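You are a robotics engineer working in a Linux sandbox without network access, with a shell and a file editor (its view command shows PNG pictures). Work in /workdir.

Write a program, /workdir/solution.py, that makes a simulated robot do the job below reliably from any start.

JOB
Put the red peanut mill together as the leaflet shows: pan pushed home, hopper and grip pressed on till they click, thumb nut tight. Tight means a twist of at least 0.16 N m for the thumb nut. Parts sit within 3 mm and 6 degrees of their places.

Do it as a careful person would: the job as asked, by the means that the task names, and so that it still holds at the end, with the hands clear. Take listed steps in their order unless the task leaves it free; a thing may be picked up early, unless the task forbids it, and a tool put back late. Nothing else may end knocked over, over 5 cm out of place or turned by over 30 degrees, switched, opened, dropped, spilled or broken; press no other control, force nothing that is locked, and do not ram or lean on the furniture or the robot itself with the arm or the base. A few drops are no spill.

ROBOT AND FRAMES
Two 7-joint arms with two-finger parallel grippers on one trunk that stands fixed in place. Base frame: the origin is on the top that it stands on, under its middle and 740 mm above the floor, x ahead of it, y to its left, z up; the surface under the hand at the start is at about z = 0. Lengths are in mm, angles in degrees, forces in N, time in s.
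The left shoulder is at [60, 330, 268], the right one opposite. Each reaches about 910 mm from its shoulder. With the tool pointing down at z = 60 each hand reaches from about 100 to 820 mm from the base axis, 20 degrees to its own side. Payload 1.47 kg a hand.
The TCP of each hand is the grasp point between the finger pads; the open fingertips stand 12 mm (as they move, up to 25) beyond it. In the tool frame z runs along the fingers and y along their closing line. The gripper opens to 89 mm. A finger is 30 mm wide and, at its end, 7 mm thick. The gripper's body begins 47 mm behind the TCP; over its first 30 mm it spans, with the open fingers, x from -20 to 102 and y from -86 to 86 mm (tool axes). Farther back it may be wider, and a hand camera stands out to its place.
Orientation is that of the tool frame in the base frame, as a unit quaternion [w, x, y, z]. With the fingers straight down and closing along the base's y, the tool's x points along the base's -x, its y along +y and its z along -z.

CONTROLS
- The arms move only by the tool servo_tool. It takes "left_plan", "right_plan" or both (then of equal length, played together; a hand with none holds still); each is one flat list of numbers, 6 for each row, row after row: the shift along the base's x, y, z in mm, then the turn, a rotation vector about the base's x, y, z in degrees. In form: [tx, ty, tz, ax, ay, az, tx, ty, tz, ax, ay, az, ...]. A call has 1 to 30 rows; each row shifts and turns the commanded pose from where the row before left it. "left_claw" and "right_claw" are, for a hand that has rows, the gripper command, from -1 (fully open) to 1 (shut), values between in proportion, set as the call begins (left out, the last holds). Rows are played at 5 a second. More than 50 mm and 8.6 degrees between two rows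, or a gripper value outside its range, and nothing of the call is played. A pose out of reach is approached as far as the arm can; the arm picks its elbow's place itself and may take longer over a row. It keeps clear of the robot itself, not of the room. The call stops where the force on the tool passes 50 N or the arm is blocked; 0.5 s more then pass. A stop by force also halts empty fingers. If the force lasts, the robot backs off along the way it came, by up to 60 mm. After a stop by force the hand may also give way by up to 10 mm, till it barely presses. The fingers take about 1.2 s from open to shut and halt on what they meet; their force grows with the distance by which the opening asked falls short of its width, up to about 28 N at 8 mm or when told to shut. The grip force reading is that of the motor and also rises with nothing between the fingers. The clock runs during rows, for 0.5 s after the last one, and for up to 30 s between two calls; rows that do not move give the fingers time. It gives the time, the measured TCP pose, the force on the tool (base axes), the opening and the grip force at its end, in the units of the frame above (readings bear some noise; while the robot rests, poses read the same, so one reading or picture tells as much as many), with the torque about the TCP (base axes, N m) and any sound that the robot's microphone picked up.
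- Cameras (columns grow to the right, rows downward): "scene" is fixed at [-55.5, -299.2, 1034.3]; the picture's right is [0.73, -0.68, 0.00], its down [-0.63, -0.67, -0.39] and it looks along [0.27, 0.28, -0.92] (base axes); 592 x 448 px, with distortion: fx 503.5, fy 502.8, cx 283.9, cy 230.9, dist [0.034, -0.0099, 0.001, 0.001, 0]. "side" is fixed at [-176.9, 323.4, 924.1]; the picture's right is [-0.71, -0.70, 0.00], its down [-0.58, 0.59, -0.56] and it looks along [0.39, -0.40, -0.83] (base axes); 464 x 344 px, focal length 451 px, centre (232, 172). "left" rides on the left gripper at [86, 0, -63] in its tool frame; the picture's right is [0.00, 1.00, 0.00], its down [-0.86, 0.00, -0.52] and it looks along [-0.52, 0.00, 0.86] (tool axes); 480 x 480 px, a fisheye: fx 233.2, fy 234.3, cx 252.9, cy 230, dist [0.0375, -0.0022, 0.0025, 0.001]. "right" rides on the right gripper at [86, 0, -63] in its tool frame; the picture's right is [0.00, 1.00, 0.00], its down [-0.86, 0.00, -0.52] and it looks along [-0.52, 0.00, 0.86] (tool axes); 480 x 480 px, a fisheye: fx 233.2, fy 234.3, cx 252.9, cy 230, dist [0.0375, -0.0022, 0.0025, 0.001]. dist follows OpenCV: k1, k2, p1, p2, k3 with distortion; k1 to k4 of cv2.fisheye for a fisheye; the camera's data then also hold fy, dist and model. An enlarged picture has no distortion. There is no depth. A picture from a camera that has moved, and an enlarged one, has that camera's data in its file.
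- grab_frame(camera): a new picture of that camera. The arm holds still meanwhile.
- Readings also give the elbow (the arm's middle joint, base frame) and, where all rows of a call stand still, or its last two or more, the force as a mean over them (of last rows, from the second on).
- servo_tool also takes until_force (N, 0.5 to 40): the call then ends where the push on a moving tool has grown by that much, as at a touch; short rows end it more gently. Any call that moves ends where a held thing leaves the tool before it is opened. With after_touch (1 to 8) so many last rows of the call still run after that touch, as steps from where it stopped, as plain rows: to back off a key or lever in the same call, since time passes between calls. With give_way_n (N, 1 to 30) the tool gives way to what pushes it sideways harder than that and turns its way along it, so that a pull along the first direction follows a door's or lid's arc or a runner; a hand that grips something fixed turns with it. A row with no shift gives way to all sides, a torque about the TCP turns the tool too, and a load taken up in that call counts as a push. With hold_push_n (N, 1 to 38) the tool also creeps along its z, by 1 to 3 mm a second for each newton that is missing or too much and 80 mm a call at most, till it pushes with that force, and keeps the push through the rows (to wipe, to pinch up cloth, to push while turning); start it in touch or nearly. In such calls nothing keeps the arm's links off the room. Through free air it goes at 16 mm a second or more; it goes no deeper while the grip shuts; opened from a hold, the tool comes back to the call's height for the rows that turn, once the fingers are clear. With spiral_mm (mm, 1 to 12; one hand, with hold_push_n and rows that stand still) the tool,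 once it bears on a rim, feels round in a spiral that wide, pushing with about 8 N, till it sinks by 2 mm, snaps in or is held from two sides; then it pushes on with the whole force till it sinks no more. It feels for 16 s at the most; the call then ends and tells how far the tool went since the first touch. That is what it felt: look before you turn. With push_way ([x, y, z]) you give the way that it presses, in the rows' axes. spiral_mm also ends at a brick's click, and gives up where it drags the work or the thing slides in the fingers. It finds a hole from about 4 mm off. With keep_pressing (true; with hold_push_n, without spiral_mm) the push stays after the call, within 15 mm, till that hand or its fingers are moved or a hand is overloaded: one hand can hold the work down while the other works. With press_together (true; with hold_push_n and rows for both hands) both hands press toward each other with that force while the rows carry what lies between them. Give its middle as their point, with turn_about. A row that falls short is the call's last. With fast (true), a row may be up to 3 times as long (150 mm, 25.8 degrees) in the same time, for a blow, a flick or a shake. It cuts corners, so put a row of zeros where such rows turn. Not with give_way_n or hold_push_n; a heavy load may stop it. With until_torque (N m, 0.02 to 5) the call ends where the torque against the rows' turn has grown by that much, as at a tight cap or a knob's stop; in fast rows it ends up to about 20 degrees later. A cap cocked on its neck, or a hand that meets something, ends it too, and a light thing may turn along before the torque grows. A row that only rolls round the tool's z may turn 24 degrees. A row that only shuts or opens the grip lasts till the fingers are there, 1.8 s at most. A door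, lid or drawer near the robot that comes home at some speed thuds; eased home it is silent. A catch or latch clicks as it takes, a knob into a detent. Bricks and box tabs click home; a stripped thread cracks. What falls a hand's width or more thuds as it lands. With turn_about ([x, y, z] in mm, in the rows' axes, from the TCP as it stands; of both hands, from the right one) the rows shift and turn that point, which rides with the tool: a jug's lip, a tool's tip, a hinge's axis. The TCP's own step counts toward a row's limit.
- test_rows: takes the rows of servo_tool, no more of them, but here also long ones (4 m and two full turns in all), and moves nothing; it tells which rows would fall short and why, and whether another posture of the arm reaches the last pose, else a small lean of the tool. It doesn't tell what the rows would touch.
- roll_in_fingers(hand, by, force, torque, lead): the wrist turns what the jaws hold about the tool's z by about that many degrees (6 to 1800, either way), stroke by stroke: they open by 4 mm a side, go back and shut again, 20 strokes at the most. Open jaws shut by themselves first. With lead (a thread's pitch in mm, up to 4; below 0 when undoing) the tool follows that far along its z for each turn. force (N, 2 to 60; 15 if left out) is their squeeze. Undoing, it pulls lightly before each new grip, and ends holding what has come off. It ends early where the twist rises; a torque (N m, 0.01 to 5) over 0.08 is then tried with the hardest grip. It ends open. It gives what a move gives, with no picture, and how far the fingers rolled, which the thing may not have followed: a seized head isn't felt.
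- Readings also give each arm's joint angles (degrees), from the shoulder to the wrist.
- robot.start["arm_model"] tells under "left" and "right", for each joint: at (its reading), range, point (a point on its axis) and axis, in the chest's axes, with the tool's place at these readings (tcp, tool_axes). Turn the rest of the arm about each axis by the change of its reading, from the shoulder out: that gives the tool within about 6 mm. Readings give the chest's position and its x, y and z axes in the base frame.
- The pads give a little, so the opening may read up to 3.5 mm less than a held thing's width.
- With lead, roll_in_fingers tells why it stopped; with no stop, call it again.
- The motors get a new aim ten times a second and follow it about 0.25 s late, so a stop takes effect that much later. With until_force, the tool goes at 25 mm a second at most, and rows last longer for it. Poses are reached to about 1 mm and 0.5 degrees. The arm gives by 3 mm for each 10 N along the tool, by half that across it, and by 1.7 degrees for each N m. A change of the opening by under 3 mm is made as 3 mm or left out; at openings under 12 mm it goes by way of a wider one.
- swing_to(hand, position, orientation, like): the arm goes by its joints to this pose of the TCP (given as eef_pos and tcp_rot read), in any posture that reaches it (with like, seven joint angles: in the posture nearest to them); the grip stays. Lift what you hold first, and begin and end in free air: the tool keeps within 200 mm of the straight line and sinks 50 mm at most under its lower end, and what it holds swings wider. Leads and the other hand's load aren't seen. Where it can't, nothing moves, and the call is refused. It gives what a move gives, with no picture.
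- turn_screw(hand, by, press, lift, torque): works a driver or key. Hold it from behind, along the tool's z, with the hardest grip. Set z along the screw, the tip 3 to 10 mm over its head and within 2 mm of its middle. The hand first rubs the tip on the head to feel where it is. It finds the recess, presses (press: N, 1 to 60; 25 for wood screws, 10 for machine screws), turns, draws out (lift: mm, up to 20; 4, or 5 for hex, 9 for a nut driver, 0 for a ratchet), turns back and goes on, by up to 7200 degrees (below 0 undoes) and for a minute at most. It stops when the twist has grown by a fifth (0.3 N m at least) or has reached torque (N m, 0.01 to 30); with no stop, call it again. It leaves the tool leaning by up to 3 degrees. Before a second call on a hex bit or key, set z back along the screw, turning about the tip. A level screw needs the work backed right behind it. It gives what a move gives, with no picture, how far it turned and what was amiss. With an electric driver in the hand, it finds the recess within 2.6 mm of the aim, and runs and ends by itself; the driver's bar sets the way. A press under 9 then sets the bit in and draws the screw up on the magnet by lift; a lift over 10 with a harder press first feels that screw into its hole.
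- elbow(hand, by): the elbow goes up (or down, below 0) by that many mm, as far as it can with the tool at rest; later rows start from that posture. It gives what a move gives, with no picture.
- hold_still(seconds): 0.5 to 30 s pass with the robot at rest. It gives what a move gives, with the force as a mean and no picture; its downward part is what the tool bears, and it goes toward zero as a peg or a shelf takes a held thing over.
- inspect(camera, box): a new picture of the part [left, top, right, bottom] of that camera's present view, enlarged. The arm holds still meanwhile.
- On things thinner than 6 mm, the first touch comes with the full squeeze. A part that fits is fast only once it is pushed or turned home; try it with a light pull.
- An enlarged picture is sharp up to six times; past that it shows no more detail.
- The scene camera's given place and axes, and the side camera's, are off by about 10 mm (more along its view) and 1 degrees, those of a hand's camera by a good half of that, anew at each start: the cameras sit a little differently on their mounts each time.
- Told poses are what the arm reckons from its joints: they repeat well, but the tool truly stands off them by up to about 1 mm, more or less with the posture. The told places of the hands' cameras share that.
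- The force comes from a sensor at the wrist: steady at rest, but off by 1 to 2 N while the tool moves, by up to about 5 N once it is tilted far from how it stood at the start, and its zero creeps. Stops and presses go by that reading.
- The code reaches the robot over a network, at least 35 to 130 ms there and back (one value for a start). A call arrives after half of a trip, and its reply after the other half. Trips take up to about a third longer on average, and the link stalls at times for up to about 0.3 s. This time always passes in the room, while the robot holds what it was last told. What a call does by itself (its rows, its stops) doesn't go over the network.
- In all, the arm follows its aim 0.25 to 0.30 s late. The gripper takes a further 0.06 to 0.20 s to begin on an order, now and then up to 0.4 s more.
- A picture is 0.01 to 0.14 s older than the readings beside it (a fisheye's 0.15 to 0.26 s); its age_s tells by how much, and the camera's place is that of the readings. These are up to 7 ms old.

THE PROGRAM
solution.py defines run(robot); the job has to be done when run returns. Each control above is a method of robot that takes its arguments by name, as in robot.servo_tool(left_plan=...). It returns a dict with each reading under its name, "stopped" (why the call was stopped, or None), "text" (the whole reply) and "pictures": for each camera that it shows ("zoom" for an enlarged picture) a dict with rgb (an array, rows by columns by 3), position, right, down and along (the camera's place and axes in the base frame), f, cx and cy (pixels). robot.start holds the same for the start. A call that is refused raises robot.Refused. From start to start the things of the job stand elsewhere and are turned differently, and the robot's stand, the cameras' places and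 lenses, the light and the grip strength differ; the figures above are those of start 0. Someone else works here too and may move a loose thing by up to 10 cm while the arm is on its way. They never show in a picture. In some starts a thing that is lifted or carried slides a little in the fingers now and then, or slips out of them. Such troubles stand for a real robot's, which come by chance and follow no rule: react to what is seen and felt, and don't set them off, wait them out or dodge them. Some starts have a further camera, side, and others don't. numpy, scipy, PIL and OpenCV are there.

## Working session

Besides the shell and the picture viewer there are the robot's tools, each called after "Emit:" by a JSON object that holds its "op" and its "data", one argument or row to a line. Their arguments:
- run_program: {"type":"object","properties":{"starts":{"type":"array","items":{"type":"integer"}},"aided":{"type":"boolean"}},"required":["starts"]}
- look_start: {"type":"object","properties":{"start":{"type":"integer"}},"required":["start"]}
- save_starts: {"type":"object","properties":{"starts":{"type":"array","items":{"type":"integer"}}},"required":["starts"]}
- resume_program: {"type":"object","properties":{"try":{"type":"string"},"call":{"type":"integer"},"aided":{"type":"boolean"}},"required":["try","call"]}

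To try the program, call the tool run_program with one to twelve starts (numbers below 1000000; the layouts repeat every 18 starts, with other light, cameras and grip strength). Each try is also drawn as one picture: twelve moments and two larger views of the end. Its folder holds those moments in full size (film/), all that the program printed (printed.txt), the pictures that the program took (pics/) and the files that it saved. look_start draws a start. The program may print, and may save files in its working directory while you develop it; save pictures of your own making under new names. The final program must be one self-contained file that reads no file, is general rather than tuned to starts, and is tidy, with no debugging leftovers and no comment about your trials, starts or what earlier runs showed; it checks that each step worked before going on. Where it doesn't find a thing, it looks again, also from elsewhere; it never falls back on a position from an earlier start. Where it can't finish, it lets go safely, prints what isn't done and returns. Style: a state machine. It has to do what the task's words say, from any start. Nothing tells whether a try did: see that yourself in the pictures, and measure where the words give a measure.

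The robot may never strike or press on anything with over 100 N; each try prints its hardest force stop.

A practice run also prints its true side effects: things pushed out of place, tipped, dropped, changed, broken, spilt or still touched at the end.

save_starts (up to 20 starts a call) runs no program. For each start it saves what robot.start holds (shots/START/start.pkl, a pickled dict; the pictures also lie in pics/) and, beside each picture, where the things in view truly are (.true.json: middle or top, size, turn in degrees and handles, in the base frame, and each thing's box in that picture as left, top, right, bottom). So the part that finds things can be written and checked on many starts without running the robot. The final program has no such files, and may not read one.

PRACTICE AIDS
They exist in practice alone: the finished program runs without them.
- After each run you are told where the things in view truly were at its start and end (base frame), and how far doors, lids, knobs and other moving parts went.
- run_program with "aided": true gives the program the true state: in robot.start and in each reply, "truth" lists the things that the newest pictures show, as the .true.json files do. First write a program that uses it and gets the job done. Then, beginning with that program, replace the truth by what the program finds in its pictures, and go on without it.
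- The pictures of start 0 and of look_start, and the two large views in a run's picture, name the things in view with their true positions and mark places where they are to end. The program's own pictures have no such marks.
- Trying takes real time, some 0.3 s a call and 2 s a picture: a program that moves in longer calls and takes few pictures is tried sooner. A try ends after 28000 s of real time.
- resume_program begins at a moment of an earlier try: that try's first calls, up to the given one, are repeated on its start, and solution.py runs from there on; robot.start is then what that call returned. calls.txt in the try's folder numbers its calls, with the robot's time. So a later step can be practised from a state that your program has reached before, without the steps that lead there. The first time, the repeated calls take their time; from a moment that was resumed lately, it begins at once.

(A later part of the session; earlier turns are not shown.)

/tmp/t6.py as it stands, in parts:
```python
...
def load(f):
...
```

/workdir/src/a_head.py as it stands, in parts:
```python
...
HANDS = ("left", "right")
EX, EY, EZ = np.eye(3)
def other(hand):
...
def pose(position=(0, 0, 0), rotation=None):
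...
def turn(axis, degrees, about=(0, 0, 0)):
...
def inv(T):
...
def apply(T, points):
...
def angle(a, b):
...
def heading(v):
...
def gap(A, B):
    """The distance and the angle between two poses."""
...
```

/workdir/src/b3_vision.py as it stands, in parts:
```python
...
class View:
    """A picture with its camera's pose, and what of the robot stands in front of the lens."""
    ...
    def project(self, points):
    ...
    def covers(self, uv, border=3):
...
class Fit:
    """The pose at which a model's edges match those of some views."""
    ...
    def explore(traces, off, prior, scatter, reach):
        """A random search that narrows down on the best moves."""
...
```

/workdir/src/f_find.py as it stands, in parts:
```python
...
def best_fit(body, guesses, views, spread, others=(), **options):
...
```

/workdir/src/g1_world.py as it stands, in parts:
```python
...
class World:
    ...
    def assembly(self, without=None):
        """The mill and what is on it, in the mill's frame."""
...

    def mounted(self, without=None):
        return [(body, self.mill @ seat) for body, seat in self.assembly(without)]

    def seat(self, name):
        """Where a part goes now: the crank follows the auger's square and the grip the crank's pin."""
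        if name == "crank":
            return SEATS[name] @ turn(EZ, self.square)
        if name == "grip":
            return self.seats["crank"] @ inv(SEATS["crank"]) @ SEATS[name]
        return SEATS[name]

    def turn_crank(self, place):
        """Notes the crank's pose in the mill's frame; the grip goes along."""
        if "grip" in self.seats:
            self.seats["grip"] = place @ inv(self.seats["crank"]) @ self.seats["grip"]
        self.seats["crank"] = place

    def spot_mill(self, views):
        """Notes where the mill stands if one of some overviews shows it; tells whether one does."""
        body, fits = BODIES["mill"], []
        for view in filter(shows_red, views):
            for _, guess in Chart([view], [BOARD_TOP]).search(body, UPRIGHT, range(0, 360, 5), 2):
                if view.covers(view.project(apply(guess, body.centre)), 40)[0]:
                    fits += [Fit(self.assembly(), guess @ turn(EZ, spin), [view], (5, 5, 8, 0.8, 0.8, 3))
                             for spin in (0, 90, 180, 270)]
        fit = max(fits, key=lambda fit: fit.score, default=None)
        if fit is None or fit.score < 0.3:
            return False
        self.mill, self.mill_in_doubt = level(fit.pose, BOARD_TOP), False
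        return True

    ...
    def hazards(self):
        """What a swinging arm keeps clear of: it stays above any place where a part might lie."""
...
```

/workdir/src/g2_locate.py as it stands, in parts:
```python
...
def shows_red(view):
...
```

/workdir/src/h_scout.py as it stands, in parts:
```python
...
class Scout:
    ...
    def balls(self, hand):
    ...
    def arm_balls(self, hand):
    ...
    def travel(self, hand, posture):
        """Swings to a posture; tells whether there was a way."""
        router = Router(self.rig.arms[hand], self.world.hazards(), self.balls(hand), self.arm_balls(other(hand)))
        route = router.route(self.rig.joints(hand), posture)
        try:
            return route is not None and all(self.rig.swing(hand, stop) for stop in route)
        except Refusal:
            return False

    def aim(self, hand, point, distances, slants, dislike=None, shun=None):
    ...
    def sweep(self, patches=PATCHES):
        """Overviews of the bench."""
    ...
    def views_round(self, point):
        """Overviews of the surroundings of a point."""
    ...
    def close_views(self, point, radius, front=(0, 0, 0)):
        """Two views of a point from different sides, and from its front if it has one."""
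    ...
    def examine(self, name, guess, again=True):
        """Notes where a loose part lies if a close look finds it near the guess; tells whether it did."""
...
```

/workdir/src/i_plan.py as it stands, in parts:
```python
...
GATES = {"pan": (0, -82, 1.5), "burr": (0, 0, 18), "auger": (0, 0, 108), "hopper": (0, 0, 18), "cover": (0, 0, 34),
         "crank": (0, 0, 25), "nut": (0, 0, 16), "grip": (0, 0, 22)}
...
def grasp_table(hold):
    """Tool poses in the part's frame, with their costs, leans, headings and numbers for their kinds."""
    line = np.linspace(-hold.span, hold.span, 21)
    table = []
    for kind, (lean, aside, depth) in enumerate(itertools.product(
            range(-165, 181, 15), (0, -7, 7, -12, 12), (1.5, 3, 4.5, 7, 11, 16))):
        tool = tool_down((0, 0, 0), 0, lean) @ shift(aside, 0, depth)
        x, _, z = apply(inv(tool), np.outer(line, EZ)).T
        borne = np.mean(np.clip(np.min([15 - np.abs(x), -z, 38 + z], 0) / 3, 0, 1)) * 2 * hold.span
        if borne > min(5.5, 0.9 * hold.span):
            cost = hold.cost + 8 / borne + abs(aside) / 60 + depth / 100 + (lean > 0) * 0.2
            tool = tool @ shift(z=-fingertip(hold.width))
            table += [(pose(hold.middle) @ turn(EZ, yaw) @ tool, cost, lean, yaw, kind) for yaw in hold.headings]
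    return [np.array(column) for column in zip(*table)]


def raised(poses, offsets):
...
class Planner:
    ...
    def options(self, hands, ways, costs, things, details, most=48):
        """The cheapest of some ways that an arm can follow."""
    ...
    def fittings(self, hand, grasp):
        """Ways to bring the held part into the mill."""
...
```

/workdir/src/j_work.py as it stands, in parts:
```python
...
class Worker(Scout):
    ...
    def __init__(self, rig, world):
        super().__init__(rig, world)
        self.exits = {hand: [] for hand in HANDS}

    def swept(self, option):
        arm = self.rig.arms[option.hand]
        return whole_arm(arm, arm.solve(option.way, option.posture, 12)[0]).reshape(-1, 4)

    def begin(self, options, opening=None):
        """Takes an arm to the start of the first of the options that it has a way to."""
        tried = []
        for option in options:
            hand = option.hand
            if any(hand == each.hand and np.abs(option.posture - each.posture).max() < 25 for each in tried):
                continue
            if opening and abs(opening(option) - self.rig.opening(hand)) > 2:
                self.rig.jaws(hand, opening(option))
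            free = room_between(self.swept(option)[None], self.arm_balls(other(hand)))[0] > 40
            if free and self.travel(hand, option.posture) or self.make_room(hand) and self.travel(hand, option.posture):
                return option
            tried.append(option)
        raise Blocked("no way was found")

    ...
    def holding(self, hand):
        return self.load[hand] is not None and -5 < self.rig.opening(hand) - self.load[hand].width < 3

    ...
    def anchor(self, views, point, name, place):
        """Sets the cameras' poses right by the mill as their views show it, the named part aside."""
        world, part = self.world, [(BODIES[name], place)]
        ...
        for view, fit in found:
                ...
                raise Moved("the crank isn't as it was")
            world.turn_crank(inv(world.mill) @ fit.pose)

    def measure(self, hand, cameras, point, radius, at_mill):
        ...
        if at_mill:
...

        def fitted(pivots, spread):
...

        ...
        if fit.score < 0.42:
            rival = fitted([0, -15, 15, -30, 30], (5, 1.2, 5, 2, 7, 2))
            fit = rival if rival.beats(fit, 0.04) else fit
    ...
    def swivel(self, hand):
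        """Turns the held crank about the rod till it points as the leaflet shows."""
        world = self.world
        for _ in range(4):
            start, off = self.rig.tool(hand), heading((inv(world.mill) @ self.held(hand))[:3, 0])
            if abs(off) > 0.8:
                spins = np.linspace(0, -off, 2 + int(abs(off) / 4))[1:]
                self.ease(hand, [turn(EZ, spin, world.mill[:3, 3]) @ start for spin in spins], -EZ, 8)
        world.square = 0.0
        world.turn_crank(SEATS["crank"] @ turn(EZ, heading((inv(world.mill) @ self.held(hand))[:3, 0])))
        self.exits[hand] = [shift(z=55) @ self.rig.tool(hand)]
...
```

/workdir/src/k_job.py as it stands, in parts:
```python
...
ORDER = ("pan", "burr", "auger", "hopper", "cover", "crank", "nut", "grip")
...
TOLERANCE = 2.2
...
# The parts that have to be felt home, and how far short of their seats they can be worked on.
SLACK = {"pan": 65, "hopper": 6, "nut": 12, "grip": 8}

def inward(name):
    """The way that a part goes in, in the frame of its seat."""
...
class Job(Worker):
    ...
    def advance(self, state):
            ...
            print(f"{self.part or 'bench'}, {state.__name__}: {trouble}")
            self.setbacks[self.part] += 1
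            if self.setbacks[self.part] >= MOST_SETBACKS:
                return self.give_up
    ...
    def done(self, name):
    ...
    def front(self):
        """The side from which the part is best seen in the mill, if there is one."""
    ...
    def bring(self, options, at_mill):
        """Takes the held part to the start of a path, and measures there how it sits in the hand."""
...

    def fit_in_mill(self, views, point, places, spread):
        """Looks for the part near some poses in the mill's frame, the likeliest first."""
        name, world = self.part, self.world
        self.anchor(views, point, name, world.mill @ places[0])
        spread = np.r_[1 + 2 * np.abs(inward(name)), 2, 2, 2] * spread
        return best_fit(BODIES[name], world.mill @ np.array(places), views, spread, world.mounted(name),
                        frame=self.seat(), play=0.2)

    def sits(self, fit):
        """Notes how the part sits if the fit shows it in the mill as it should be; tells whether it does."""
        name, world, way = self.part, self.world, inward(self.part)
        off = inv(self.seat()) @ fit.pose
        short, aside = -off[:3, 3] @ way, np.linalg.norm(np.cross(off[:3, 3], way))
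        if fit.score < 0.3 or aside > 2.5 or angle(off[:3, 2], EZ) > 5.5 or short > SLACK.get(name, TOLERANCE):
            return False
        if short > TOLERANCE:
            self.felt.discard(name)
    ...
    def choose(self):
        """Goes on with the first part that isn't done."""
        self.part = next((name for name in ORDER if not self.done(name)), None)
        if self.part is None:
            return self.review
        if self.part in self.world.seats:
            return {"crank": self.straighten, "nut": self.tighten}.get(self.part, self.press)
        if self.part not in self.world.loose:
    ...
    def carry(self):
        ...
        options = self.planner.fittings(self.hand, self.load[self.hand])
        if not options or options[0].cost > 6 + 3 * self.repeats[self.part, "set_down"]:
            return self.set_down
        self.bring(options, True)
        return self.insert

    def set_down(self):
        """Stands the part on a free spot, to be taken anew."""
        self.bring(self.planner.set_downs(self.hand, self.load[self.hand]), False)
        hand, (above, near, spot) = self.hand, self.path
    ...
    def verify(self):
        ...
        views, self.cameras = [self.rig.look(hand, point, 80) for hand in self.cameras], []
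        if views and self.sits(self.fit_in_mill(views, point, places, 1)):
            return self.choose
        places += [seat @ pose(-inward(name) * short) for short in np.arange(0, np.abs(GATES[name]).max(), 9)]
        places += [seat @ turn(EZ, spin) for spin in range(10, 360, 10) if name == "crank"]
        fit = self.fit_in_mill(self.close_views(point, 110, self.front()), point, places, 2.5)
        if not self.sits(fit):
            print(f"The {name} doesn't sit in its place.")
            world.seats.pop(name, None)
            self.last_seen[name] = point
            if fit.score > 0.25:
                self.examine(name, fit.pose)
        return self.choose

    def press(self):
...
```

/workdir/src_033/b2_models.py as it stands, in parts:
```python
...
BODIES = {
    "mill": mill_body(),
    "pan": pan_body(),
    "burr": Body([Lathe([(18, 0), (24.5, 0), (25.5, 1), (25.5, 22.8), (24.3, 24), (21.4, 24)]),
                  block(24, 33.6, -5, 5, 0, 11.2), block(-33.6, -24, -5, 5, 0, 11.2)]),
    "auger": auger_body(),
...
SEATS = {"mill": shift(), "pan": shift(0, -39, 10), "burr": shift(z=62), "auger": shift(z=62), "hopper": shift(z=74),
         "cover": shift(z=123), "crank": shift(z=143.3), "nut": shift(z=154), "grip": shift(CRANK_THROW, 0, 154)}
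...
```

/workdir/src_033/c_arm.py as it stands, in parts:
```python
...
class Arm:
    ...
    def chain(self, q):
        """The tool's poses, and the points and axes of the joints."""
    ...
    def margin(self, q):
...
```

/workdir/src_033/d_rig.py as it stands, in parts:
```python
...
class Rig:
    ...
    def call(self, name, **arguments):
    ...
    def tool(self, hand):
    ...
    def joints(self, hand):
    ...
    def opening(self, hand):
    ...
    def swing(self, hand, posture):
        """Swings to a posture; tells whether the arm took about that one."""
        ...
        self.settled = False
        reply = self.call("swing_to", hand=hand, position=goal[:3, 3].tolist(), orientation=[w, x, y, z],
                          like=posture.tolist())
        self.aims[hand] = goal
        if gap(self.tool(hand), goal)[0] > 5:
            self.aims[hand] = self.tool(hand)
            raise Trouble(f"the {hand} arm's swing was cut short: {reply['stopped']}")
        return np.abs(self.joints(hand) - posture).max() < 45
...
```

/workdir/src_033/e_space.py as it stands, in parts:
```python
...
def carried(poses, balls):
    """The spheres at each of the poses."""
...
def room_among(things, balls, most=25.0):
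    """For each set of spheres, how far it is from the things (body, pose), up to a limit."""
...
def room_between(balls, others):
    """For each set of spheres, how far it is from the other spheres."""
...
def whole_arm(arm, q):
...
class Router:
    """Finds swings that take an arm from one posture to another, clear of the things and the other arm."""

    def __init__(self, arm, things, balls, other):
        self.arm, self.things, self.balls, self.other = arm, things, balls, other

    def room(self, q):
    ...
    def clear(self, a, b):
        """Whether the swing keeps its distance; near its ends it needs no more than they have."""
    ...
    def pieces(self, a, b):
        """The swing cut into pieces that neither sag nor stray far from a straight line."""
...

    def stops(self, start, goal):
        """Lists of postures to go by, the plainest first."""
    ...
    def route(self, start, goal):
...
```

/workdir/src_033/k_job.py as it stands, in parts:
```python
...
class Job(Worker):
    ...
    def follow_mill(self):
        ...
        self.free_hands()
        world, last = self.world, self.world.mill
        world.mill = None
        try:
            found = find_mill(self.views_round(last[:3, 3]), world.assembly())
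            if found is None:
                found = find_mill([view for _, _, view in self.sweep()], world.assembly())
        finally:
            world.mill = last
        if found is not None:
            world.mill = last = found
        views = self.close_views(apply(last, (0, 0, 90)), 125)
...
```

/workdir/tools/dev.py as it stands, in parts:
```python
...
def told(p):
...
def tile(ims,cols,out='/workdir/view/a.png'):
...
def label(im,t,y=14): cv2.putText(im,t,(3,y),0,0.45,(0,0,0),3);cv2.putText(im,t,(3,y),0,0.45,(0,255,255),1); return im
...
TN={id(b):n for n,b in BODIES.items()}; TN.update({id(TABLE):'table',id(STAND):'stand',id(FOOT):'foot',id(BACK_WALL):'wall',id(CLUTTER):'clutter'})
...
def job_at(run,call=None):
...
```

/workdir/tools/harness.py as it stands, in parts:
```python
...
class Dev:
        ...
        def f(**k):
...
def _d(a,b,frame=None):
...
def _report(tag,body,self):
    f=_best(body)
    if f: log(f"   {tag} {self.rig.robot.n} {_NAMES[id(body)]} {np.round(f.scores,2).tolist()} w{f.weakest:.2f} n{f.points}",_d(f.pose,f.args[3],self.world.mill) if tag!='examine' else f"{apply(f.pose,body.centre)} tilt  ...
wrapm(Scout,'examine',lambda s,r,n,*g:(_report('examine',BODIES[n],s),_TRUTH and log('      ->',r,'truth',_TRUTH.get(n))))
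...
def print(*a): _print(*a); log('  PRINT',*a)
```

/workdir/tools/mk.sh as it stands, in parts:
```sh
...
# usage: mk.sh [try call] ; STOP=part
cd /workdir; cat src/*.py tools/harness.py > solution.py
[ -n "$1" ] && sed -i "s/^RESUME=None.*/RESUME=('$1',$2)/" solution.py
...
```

View /workdir/view/a.png

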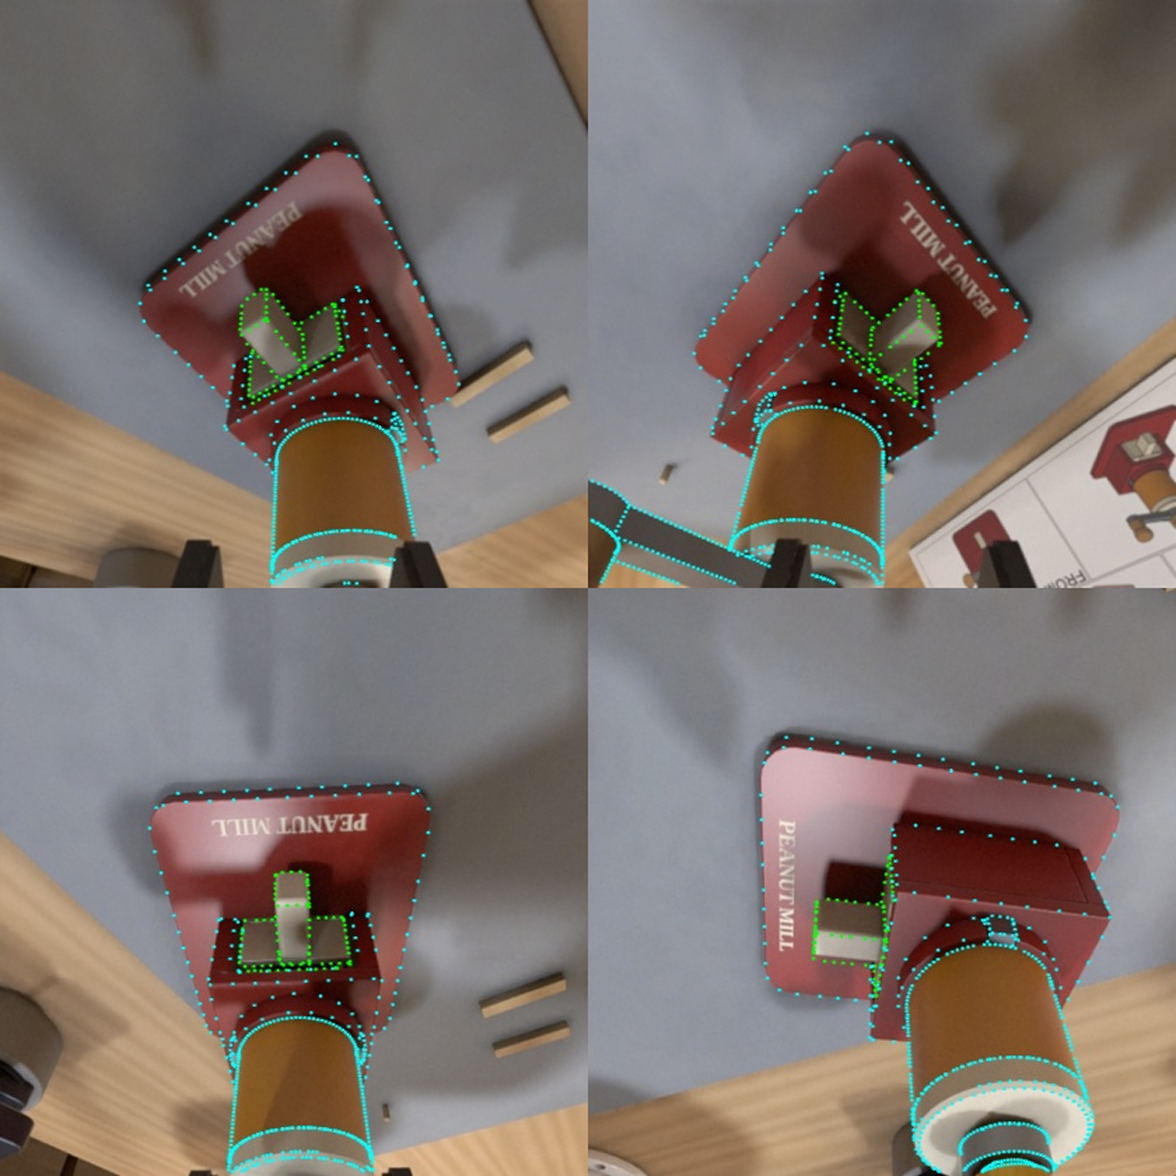

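```bash
cd /workdir; cat > /tmp/t3.py <<'E'
exec(open('/workdir/tools/dev.py').read())
import sys
job=job_at(sys.argv[1],int(sys.argv[2])); hand=job.hand
print({h:(job.rig.tool(h)[:3,3],job.rig.joints(h)) for h in HANDS})
opts=job.planner.fittings(hand,job.load[hand])
arm=job.rig.arms[hand]
def parts(r,q):
    q=np.atleast_2d(q); T=arm.chain(q)[0]; b=whole_arm(arm,q)
    hs=sorted((room_among([t],carried(T,r.balls)).min(),TN.get(id(t[0]),'layer')) for t in r.things)[0]
    ls=sorted((room_among([t],b[:,3:11]).min(),TN.get(id(t[0]),'layer')) for t in r.things)[0]
    return f"hand {hs[1]} {hs[0]:.0f} links {ls[1]} {ls[0]:.0f} self {room_between(b[:,8:],b[:,:3]).min()+10:.0f} other {room_between(b,r.other).min():.0f}"
r=Router(arm,job.world.hazards(),job.balls(hand),job.arm_balls(other(hand)))
q0=job.rig.joints(hand); print('start',parts(r,q0),'ups',len(r.raised(q0,(50,110,190,280))))
for o in opts[:6]:
    t=time.time(); route=r.route(q0,o.posture)
    print(round(o.cost,1),o.posture.round(),arm.chain(o.posture)[0][0,:3,3],parts(r,o.posture),'downs',len(r.raised(o.posture,(50,110,190,280))),'free',room_between(job.swept(o)[None],job.arm_balls(other(hand)))[0],route and len(route),round(time.time()-t,1))
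E
python3 /tmp/t3.py 035_start48 173; python3 /tmp/t3.py 035_start50 146;  python3 /tmp/t3.py 035_start47 521
```

```text
{'left': (array([ 27.8, 132.3, 169.5]), array([ 140.4,  -40.3,  -23.2,  157.5,  154.6,  -48.7, -148.6])), 'right': (array([ 345.3, -463.5,  357.1]), array([  -4.1,  -26.3,  -22.1,  118.3,    2.2,   94. , -123.4]))}
start hand stand 19 links auger 25 self 29 other 289 ups 1
1.3 [  80.   -2.   -2.  119.   16.   67. -106.] [ 101.47 -120.72  234.01] hand auger 25 links auger 25 self 275 other 51 downs 4 free 50.68559836514348 None 0.7
1.6 [  80.   -2.   -2.  119.   16.   67. -106.] [ 101.47 -120.72  234.01] hand auger 25 links auger 25 self 275 other 51 downs 4 free 50.68559836514348 None 0.7
{'left': (array([343.6, 469.2, 285.6]), array([  -7.3,  -25.8,  -22.1,  129.7,    2.4,   83.3, -127.1])), 'right': (array([ 335. , -468.5,  357.8]), array([  -5.7,  -26.8,  -22.2,  118.4,    2.3,   95.3, -124.7]))}
start hand auger 25 links auger 25 self 185 other 500 ups 4
2.9 [  38.   26.   -4.   82.   13.   83. -135.] [486.56 -29.67 225.91] hand auger 25 links auger 25 self 320 other 330 downs 1 free 329.9959252642416 None 0.5
{'left': (array([326.9, 467. , 350.9]), array([ -12.2,  -31.7,  -18.6,  124.4,    4.4,   90.6, -108.1])), 'right': (array([  86.7, -188.8,  159.4]), array([  50.5,  -14.8,   -4.6,  153.2, -162.3,  -60. , -146.7]))}
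start hand layer 22 links auger 25 self 6 other 352 ups 0
1.4 [ 76. -36.   1. 154. -33.  62. -81.] [224.4  -61.11 221.59] hand mill 18 links auger 25 self 145 other 244 downs 4 free 221.99396550152778 3 0.3
```

```bash
cd /workdir; python3 - <<'E'
def sub(f,a,b,n=1):
    s=open(f).read(); assert s.count(a)>=1,(f,a); assert n!=1 or s.count(a)==1,(f,a,s.count(a)); open(f,'w').write(s.replace(a,b))
e='src/e_space.py'
s=open(e).read(); a=s.index('    def stops(self, start, goal):')
s=s[:a]+'''    def explore(self, starts, goals):
        """A chain of postures from one of the starts to one of the goals, by trees that grow from both ends."""
        trees = [[q] for q in starts], [[q] for q in goals]
        for attempt in range(900):
            growing, facing = trees[attempt % 2], trees[1 - attempt % 2]
            target = self.random.normal(starts[0] + self.random.random() * (goals[0] - starts[0]), self.SCATTER)
            branch = min(growing, key=lambda branch: np.linalg.norm(branch[-1] - target))
            steps = np.linspace(1, 0.2, 5)[:, None] * np.clip(target - branch[-1], -60, 60) + branch[-1]
            steps = steps[(self.room(steps) > 18) & (self.arm.margin(steps) > 3) &
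                          (self.arm.chain(steps)[0][:, 2, 3] < 600)]
            if len(steps) and self.clear(branch[-1], steps[0]):
                growing.append(branch + [steps[0]])
                partner = min(facing, key=lambda branch: np.linalg.norm(branch[-1] - steps[0]))
                if self.clear(steps[0], partner[-1]):
                    return (growing[-1] + partner[::-1])[::1 - 2 * (attempt % 2)]
        return []

    def shortened(self, chain):
        """The chain without the postures that can be passed by."""
        last = next(i for i in range(len(chain) - 1, 0, -1) if i == 1 or self.clear(chain[0], chain[i]))
        return chain[:1] + (self.shortened(chain[last:]) if last < len(chain) - 1 else chain[-1:])

    def chains(self, start, goal):
        """Lists of postures from the start to the goal, the plainest first."""
        yield [start, goal]
        ups, downs = (self.raised(q, (50, 110, 190, 280)) for q in (start, goal))
        pairs = itertools.product([[]] + [[q] for q in ups], [[]] + [[q] for q in downs])
        lifts = sorted((a + b for a, b in pairs), key=lambda way: sum(self.arm.chain(q)[0][0, 2, 3] for q in way))
        yield from ([start, *lift, goal] for lift in lifts[1:])
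        found = (self.explore([start, *ups], [goal, *downs]) for _ in range(3))
        found = [self.shortened([start, *chain, goal]) for chain in itertools.takewhile(len, found)]
        yield from sorted(found, key=lambda chain: np.linalg.norm(np.diff(chain, axis=0), axis=1).sum())

    def route(self, start, goal, refused):
        """The postures to swing to in turn, none of them near a refused one; it is empty if there is no way."""
        for chain in self.chains(start, goal):
            if all(self.clear(*leg) for leg in itertools.pairwise(chain)):
                stops = [q for leg in itertools.pairwise(chain) for q in self.pieces(*leg)]
                if all(np.abs(stop - each).max() > 15 for stop in stops[:-1] for each in refused):
                    return stops
        return []
'''
open(e,'w').write(s)
sub(e,'''    def __init__(self, arm, things, balls, other):
        self.arm, self.things, self.balls, self.other = arm, things, balls, other
''','''    SCATTER = (40, 25, 30, 25, 45, 40, 45)

    def __init__(self, arm, things, balls, other):
        self.arm, self.things, self.balls, self.other = arm, things, balls, other
        self.random = np.random.default_rng()
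''')
sub('src/h_scout.py','''        route = router.route(self.rig.joints(hand), posture)
        try:
            return route is not None and all(self.rig.swing(hand, stop) for stop in route)
        except Refusal:
            return False
''','''        refused = []
        while len(refused) < 3 and (route := router.route(self.rig.joints(hand), posture, refused)):
            taken = len(list(itertools.takewhile(lambda stop: self.rig.swing(hand, stop), route)))
            if taken >= len(route) - 1:
                return taken == len(route)
            refused.append(route[taken])
        return False
''')
sub('src/d_rig.py','''        reply = self.call("swing_to", hand=hand, position=goal[:3, 3].tolist(), orientation=[w, x, y, z],
                          like=posture.tolist())
''','''        try:
            reply = self.call("swing_to", hand=hand, position=goal[:3, 3].tolist(), orientation=[w, x, y, z],
                              like=posture.tolist())
        except Refusal:
            return False
''')
E
sed -i 's/r.route(q0,o.posture)/r.route(q0,o.posture,[])/; s/route and len(route)/np.round(route).astype(int).tolist()/' /tmp/t3.py
python3 /tmp/t3.py 035_start48 173; python3 /tmp/t3.py 035_start50 146;  python3 /tmp/t3.py 035_start47 521
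```

```text
{'left': (array([ 27.8, 132.3, 169.5]), array([ 140.4,  -40.3,  -23.2,  157.5,  154.6,  -48.7, -148.6])), 'right': (array([ 345.3, -463.5,  357.1]), array([  -4.1,  -26.3,  -22.1,  118.3,    2.2,   94. , -123.4]))}
start hand stand 19 links auger 25 self 29 other 289 ups 1
1.3 [  80.   -2.   -2.  119.   16.   67. -106.] [ 101.47 -120.72  234.01] hand auger 25 links auger 25 self 275 other 51 downs 4 free 50.68559836514348 [[131, -38, -26, 155, 155, -55, -161], [90, -45, -33, 151, 72, 21, -119], [80, -2, -2, 119, 16, 67, -106]] 1.1
1.6 [  80.   -2.   -2.  119.   16.   67. -106.] [ 101.47 -120.72  234.01] hand auger 25 links auger 25 self 275 other 51 downs 4 free 50.68559836514348 [[100, -24, -30, 146, 138, -43, -167], [90, -13, -16, 132, 77, 12, -136], [80, -2, -2, 119, 16, 67, -106]] 0.7
{'left': (array([343.6, 469.2, 285.6]), array([  -7.3,  -25.8,  -22.1,  129.7,    2.4,   83.3, -127.1])), 'right': (array([ 335. , -468.5,  357.8]), array([  -5.7,  -26.8,  -22.2,  118.4,    2.3,   95.3, -124.7]))}
start hand auger 25 links auger 25 self 185 other 500 ups 4
2.9 [  38.   26.   -4.   82.   13.   83. -135.] [486.56 -29.67 225.91] hand auger 25 links auger 25 self 320 other 330 downs 1 free 329.9959252642416 [[0, -14, -21, 130, 6, 75, -135], [38, 26, -4, 82, 13, 83, -135]] 0.4
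{'left': (array([326.9, 467. , 350.9]), array([ -12.2,  -31.7,  -18.6,  124.4,    4.4,   90.6, -108.1])), 'right': (array([  86.7, -188.8,  159.4]), array([  50.5,  -14.8,   -4.6,  153.2, -162.3,  -60. , -146.7]))}
start hand layer 22 links auger 25 self 6 other 352 ups 0
1.4 [ 76. -36.   1. 154. -33.  62. -81.] [224.4  -61.11 221.59] hand mill 18 links auger 25 self 145 other 244 downs 4 free 221.99396550152778 [[65, -32, -5, 155, -110, -8, -113], [80, -49, -5, 157, -57, 44, -79], [76, -36, 1, 154, -33, 62, -81]] 0.4
```

```bash
cd /workdir; python3 - <<'E'
def sub(f,a,b,n=1):
    s=open(f).read(); assert s.count(a)>=1,(f,a); assert n!=1 or s.count(a)==1,(f,a,s.count(a)); open(f,'w').write(s.replace(a,b))
p='src/i_plan.py'
sub(p,"(1.5, 3, 4.5, 7, 11, 16))):","(1.5, 3, 4.5, 7, 11, 16))):")
sub(p,'''        borne = np.mean(np.clip(np.min([15 - np.abs(x), -z, 38 + z], 0) / 3, 0, 1)) * 2 * hold.span
        if borne > min(5.5, 0.9 * hold.span):
            cost = hold.cost + 8 / borne + abs(aside) / 60 + depth / 100 + (lean > 0) * 0.2
''','''        inside = np.min([15 - np.abs(x), -z, 38 + z], 0)
        borne = np.mean(np.clip(inside / 3, 0, 1)) * 2 * hold.span
        if borne > min(5.5, 0.9 * hold.span) and inside.max() > 2.5:
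            cost = hold.cost + 8 / borne + max(0, 5 - inside.max()) / 2
            cost += abs(aside) / 60 + depth / 100 + (lean > 0) * 0.2
''')
j='src/j_work.py'
sub(j,'''        self.exits = {hand: [] for hand in HANDS}
''','''        self.exits = {hand: [] for hand in HANDS}
        self.attempt, self.flops = [], []

    def misgiving(self, option):
        """The option's cost, raised for each time that one much like it has ended in trouble."""
        return option.cost + 1.5 * sum(np.all(np.less(gap(option.way[-1], flop), (25, 20))) for flop in self.flops)
''')
sub(j,'''        """Takes an arm to the start of the first of the options that it has a way to."""
        tried = []
        for option in options:
''','''        """Takes an arm to the start of the best of the options that it has a way to."""
        tried = []
        for option in sorted(options, key=self.misgiving):
''')
sub(j,'''self.travel(hand, option.posture):
                return option
''','''self.travel(hand, option.posture):
                self.attempt = [option.way[-1]]
                return option
''')
sub(j,"and -5 < self.rig.opening(hand)","and -3.6 < self.rig.opening(hand)")
sub(j,"rival = fitted([0, -15, 15, -30, 30], (5, 1.2, 5, 2, 7, 2))","rival = fitted(range(-60, 61, 15), (5, 1.2, 5, 2, 7, 2))")
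k='src/k_job.py'
sub(k,'''            self.setbacks[self.part] += 1
            if self.setbacks''','''            self.flops, self.attempt = self.flops + self.attempt, []
            self.setbacks[self.part] += 1
            if self.setbacks''')
sub(k,'''        self.part = next((name for name in ORDER if not self.done(name)), None)
''','''        self.part, self.attempt = next((name for name in ORDER if not self.done(name)), None), []
''')
sub(k,'''    def fit_in_mill(self, views, point, places, spread):
        """Looks for the part near some poses in the mill's frame, the likeliest first."""
        name, world = self.part, self.world
        self.anchor(views, point, name, world.mill @ places[0])
        spread = np.r_[1 + 2 * np.abs(inward(name)), 2, 2, 2] * spread
        return best_fit(BODIES[name], world.mill @ np.array(places), views, spread, world.mounted(name),
                        frame=self.seat(), play=0.2)

    def sits(self, fit):
        """Notes how the part sits if the fit shows it in the mill as it should be; tells whether it does."""
        name, world, way = self.part, self.world, inward(self.part)
        off = inv(self.seat()) @ fit.pose
        short, aside = -off[:3, 3] @ way, np.linalg.norm(np.cross(off[:3, 3], way))
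        if fit.score < 0.3 or aside > 2.5 or angle(off[:3, 2], EZ) > 5.5 or short > SLACK.get(name, TOLERANCE):
            return False
''','''    def fit_in_mill(self, views, point, places):
        """Looks for the part near some poses in the mill's frame, the likeliest first."""
        name, world = self.part, self.world
        self.anchor(views, point, name, world.mill @ places[0])
        spread = (1, 3.5, 0.4, 0.5, 0.5, 1.5) if name == "pan" else (1, 1, 3, 2, 2, 3)
        return best_fit(BODIES[name], world.mill @ np.array(places), views, spread, world.mounted(name),
                        pivot=np.zeros(3), play=0.2, frame=self.seat())

    def sits(self, place):
        """Notes how the part sits if a pose has it in the mill as it should be; tells whether it has."""
        name, world, way = self.part, self.world, inward(self.part)
        off = inv(self.seat()) @ place
        short, aside = -off[:3, 3] @ way, np.linalg.norm(np.cross(off[:3, 3], way))
        if aside > 4.5 or angle(off[:3, 2], EZ) > 6 or not -6 < short < SLACK.get(name, TOLERANCE):
            return False
        world.loose.pop(name, None)
''')
sub(k,'''            world.turn_crank(inv(world.mill) @ fit.pose)
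        return True''','''            world.turn_crank(inv(world.mill) @ place)
        return True''')
sub(k,'''        if views and self.sits(self.fit_in_mill(views, point, places, 1)):
            return self.choose
        places += [seat @ pose(-inward(name) * short) for short in np.arange(0, np.abs(GATES[name]).max(), 9)]
        places += [seat @ turn(EZ, spin) for spin in range(10, 360, 10) if name == "crank"]
        fit = self.fit_in_mill(self.close_views(point, 110, self.front()), point, places, 2.5)
        if not self.sits(fit):
            print(f"The {name} doesn't sit in its place.")
            world.seats.pop(name, None)
            self.last_seen[name] = point
            if fit.score > 0.25:
                self.examine(name, fit.pose)
        return self.choose
''','''        fit = self.fit_in_mill(views, point, places)
        if fit.score > 0.3 and self.sits(fit.pose):
            return self.choose
        places += [seat @ pose(-inward(name) * short) for short in np.arange(0, np.abs(GATES[name]).max(), 7)]
        places += [seat @ turn(EZ, spin) for spin in range(8, 360, 8) if name == "crank"]
        fit = self.fit_in_mill(self.close_views(point, 100, self.front()), point, places)
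        if fit.score > 0.3 and self.sits(fit.pose):
            return self.choose
        world.seats.pop(name, None)
        self.last_seen[name] = point
        if fit.score > 0.15:
            self.examine(name, fit.pose)
        return self.choose
''')
sub(k,'''        if self.part in self.world.seats:
            return {"crank"''','''        if self.part in self.world.loose and self.sits(self.world.loose[self.part]):
            return self.choose
        if self.part in self.world.seats:
            return {"crank"''')
sub(k,'SLACK = {"pan": 65,','SLACK = {"pan": 75,')
sub(k,'''        world = self.world
        world.mill_in_doubt = True
        if not world.spot_mill(self.views_round(world.mill[:3, 3])):
            world.spot_mill([view for _, _, view in self.sweep()])
        world.mill_in_doubt = False
        views = self.close_views(apply(world.mill, (0, 0, 90)), 125)
        fit = Fit(world.assembly(), world.mill, views, (4, 4, 0.7, 0.2, 0.2, 2))
''','''        world, last = self.world, self.world.mill
        world.mill_in_doubt = True
        if not world.spot_mill(self.views_round(last[:3, 3])):
            world.spot_mill([view for _, _, view in self.sweep()])
        world.mill_in_doubt = False
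        views = self.close_views(apply(world.mill, (0, 0, 90)), 125)
        guesses = [last] + [world.mill @ turn(EZ, spin) for spin in (0, 90, 180, 270)]
        fit = max((Fit(world.stack(), guess, views, (4, 4, 0.7, 0.2, 0.2, 2)) for guess in guesses),
                  key=lambda fit: fit.evidence)
''')
sub(k,'''        if not options or options[0].cost > 6 + 3 * self.repeats[self.part, "set_down"]:
            return self.set_down
        self.bring(options, True)
        return self.insert
''','''        if not options or options[0].cost > 6 + 3 * self.repeats[self.part, "set_down"]:
            return self.set_down
        try:
            self.bring(options, True)
        except Blocked:
            return self.set_down
        return self.insert
''')
g='src/g1_world.py'
sub(g,'''    def mounted(self''','''    def stack(self):
        """The mill and those parts on it that have no play."""
        return [(BODIES[name], seat) for name, seat in self.seats.items() if name not in ("pan", "crank", "grip")]

    def mounted(self''')
sub(g,"Fit(self.assembly(), guess @ turn","Fit(self.stack(), guess @ turn")
sub('tools/harness.py',"_d(f.pose,f.args[3],self.world.mill) if tag!='examine'","_d(f.pose,self.seat() if tag=='verify' else f.args[3],self.world.mill) if tag!='examine'")
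E
ls runs/035_start47/pics | sed -n '200,215p'; sed -n 344,362p runs/035_start47/calls.txt; cat runs/035_start47/pics/$(ls runs/035_start47/pics | grep json | sed -n 100p)
```

```text
1394_zoom.png
1397_zoom.json
1397_zoom.png
139_zoom.json
139_zoom.png
1408_zoom.json
1408_zoom.png
1409_zoom.json
1409_zoom.png
1423_zoom.json
1423_zoom.png
1426_zoom.json
1426_zoom.png
1429_zoom.json
1429_zoom.png
1432_zoom.json
344 531.5 s inspect
345 534.1 s swing_to
346 535.9 s swing_to
347 538.2 s swing_to
348 539.5 s swing_to
349 540.8 s swing_to
350 542.9 s swing_to
351 545.0 s swing_to
352 546.0 s hold_still
353 546.1 s inspect
354 548.5 s swing_to
355 549.5 s hold_still
356 549.6 s inspect
357 552.1 s swing_to
358 554.2 s swing_to
359 555.6 s swing_to
360 556.6 s swing_to
361 557.7 s swing_to
362 559.4 s swing_to
{"position": [458.9, 87.9, 235.7], "right": [-0.5047, -0.8632, -0.0111], "down": [-0.7451, 0.4291, 0.5107], "along": [-0.4361, 0.266, -0.8597], "f": 754.9, "cx": 261.3, "cy": 232.5, "age_s": 0.226}
```

```bash
cd /workdir; python3 - <<'E'
def sub(f,a,b,n=1):
    s=open(f).read(); assert s.count(a)>=1,(f,a); assert n!=1 or s.count(a)==1,(f,a,s.count(a)); open(f,'w').write(s.replace(a,b))
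g='src/g1_world.py'
sub(g,'''            return self.seats["crank"] @ inv(SEATS["crank"]) @ SEATS[name]''','''            return self.seats.get("crank", SEATS["crank"]) @ inv(SEATS["crank"]) @ SEATS[name]''')
sub(g,'''        if "grip" in self.seats:
            self.seats["grip"] = place @ inv(self.seats["crank"]) @ self.seats["grip"]
        self.seats["crank"] = place
''','''        before, self.seats["crank"] = self.seat("grip"), place
        if "grip" in self.seats:
            self.seats["grip"] = self.seat("grip") @ inv(before) @ self.seats["grip"]
''')
E
cat > /tmp/t4.py <<'E'
exec(open('/workdir/tools/dev.py').read())
def pic(run,n):
    d=json.load(open(f'/workdir/runs/{run}/pics/{n:03d}_zoom.json')); d['rgb']=cv2.imread(f'/workdir/runs/{run}/pics/{n:03d}_zoom.png')[:,:,::-1].copy(); return View(d,told(d))
run='035_start47'
for ck,ns in ((344,range(345,393)),(702,range(703,750))):
  job=job_at(run,ck); ims=[]
  for n in ns:
    if not os.path.exists(f'/workdir/runs/{run}/pics/{n:03d}_zoom.json'): continue
    v=pic(run,n); w=job.world; t=time.time()
    if not v.covers(v.project(np.array([225,-61,60.])),20)[0]: continue
    r=w.spot_mill([v]); print(n,shows_red(v),r,w.mill[:3,3],round(heading(w.mill[:3,0])),round(time.time()-t,1), round(Fit(w.stack(),pose((224.5,-61.7,8))@turn(EZ,152),[v],(5,5,8,.8,.8,3)).score,2))
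    ims.append(label(cv2.resize(v.rgb[:,:,::-1],(330,330)),str(n)))
  tile(ims,4,f'/workdir/view/{"ab"[ck>400]}.png')
E
python3 /tmp/t4.py
```

```text
357 True True [232.59 -60.01   8.  ] 152 2.4 0.56
385 True True [218.09 -67.25   8.  ] 152 2.4 0.52
386 True False [218.09 -67.25   8.  ] 152 2.2 0.57
709 True False [224.63 -61.27   8.  ] 152 3.2 0.19
716 True True [232.92 -61.36   8.  ] 152 3.2 0.46
730 True False [232.92 -61.36   8.  ] 152 3.2 0.46
737 True False [232.92 -61.36   8.  ] 152 3.2 0.56
740 True False [232.92 -61.36   8.  ] 152 3.2 0.51
743 True False [232.92 -61.36   8.  ] 152 3.1 0.6
746 True False [232.92 -61.36   8.  ] 152 2.9 0.6
```

```bash
cd /workdir; ls; wc -l src/*
```

```text
pics
runs
shots
solution.py
src
src_025
src_028
src_033
start0
tools
view
    96 src/a_head.py
   161 src/b1_shapes.py
    88 src/b2_models.py
   213 src/b3_vision.py
    95 src/c_arm.py
   116 src/d_rig.py
   183 src/e_space.py
   110 src/f_find.py
    82 src/g1_world.py
    76 src/g2_locate.py
   165 src/h_scout.py
   319 src/i_plan.py
   185 src/j_work.py
   444 src/k_job.py
  2333 total
```

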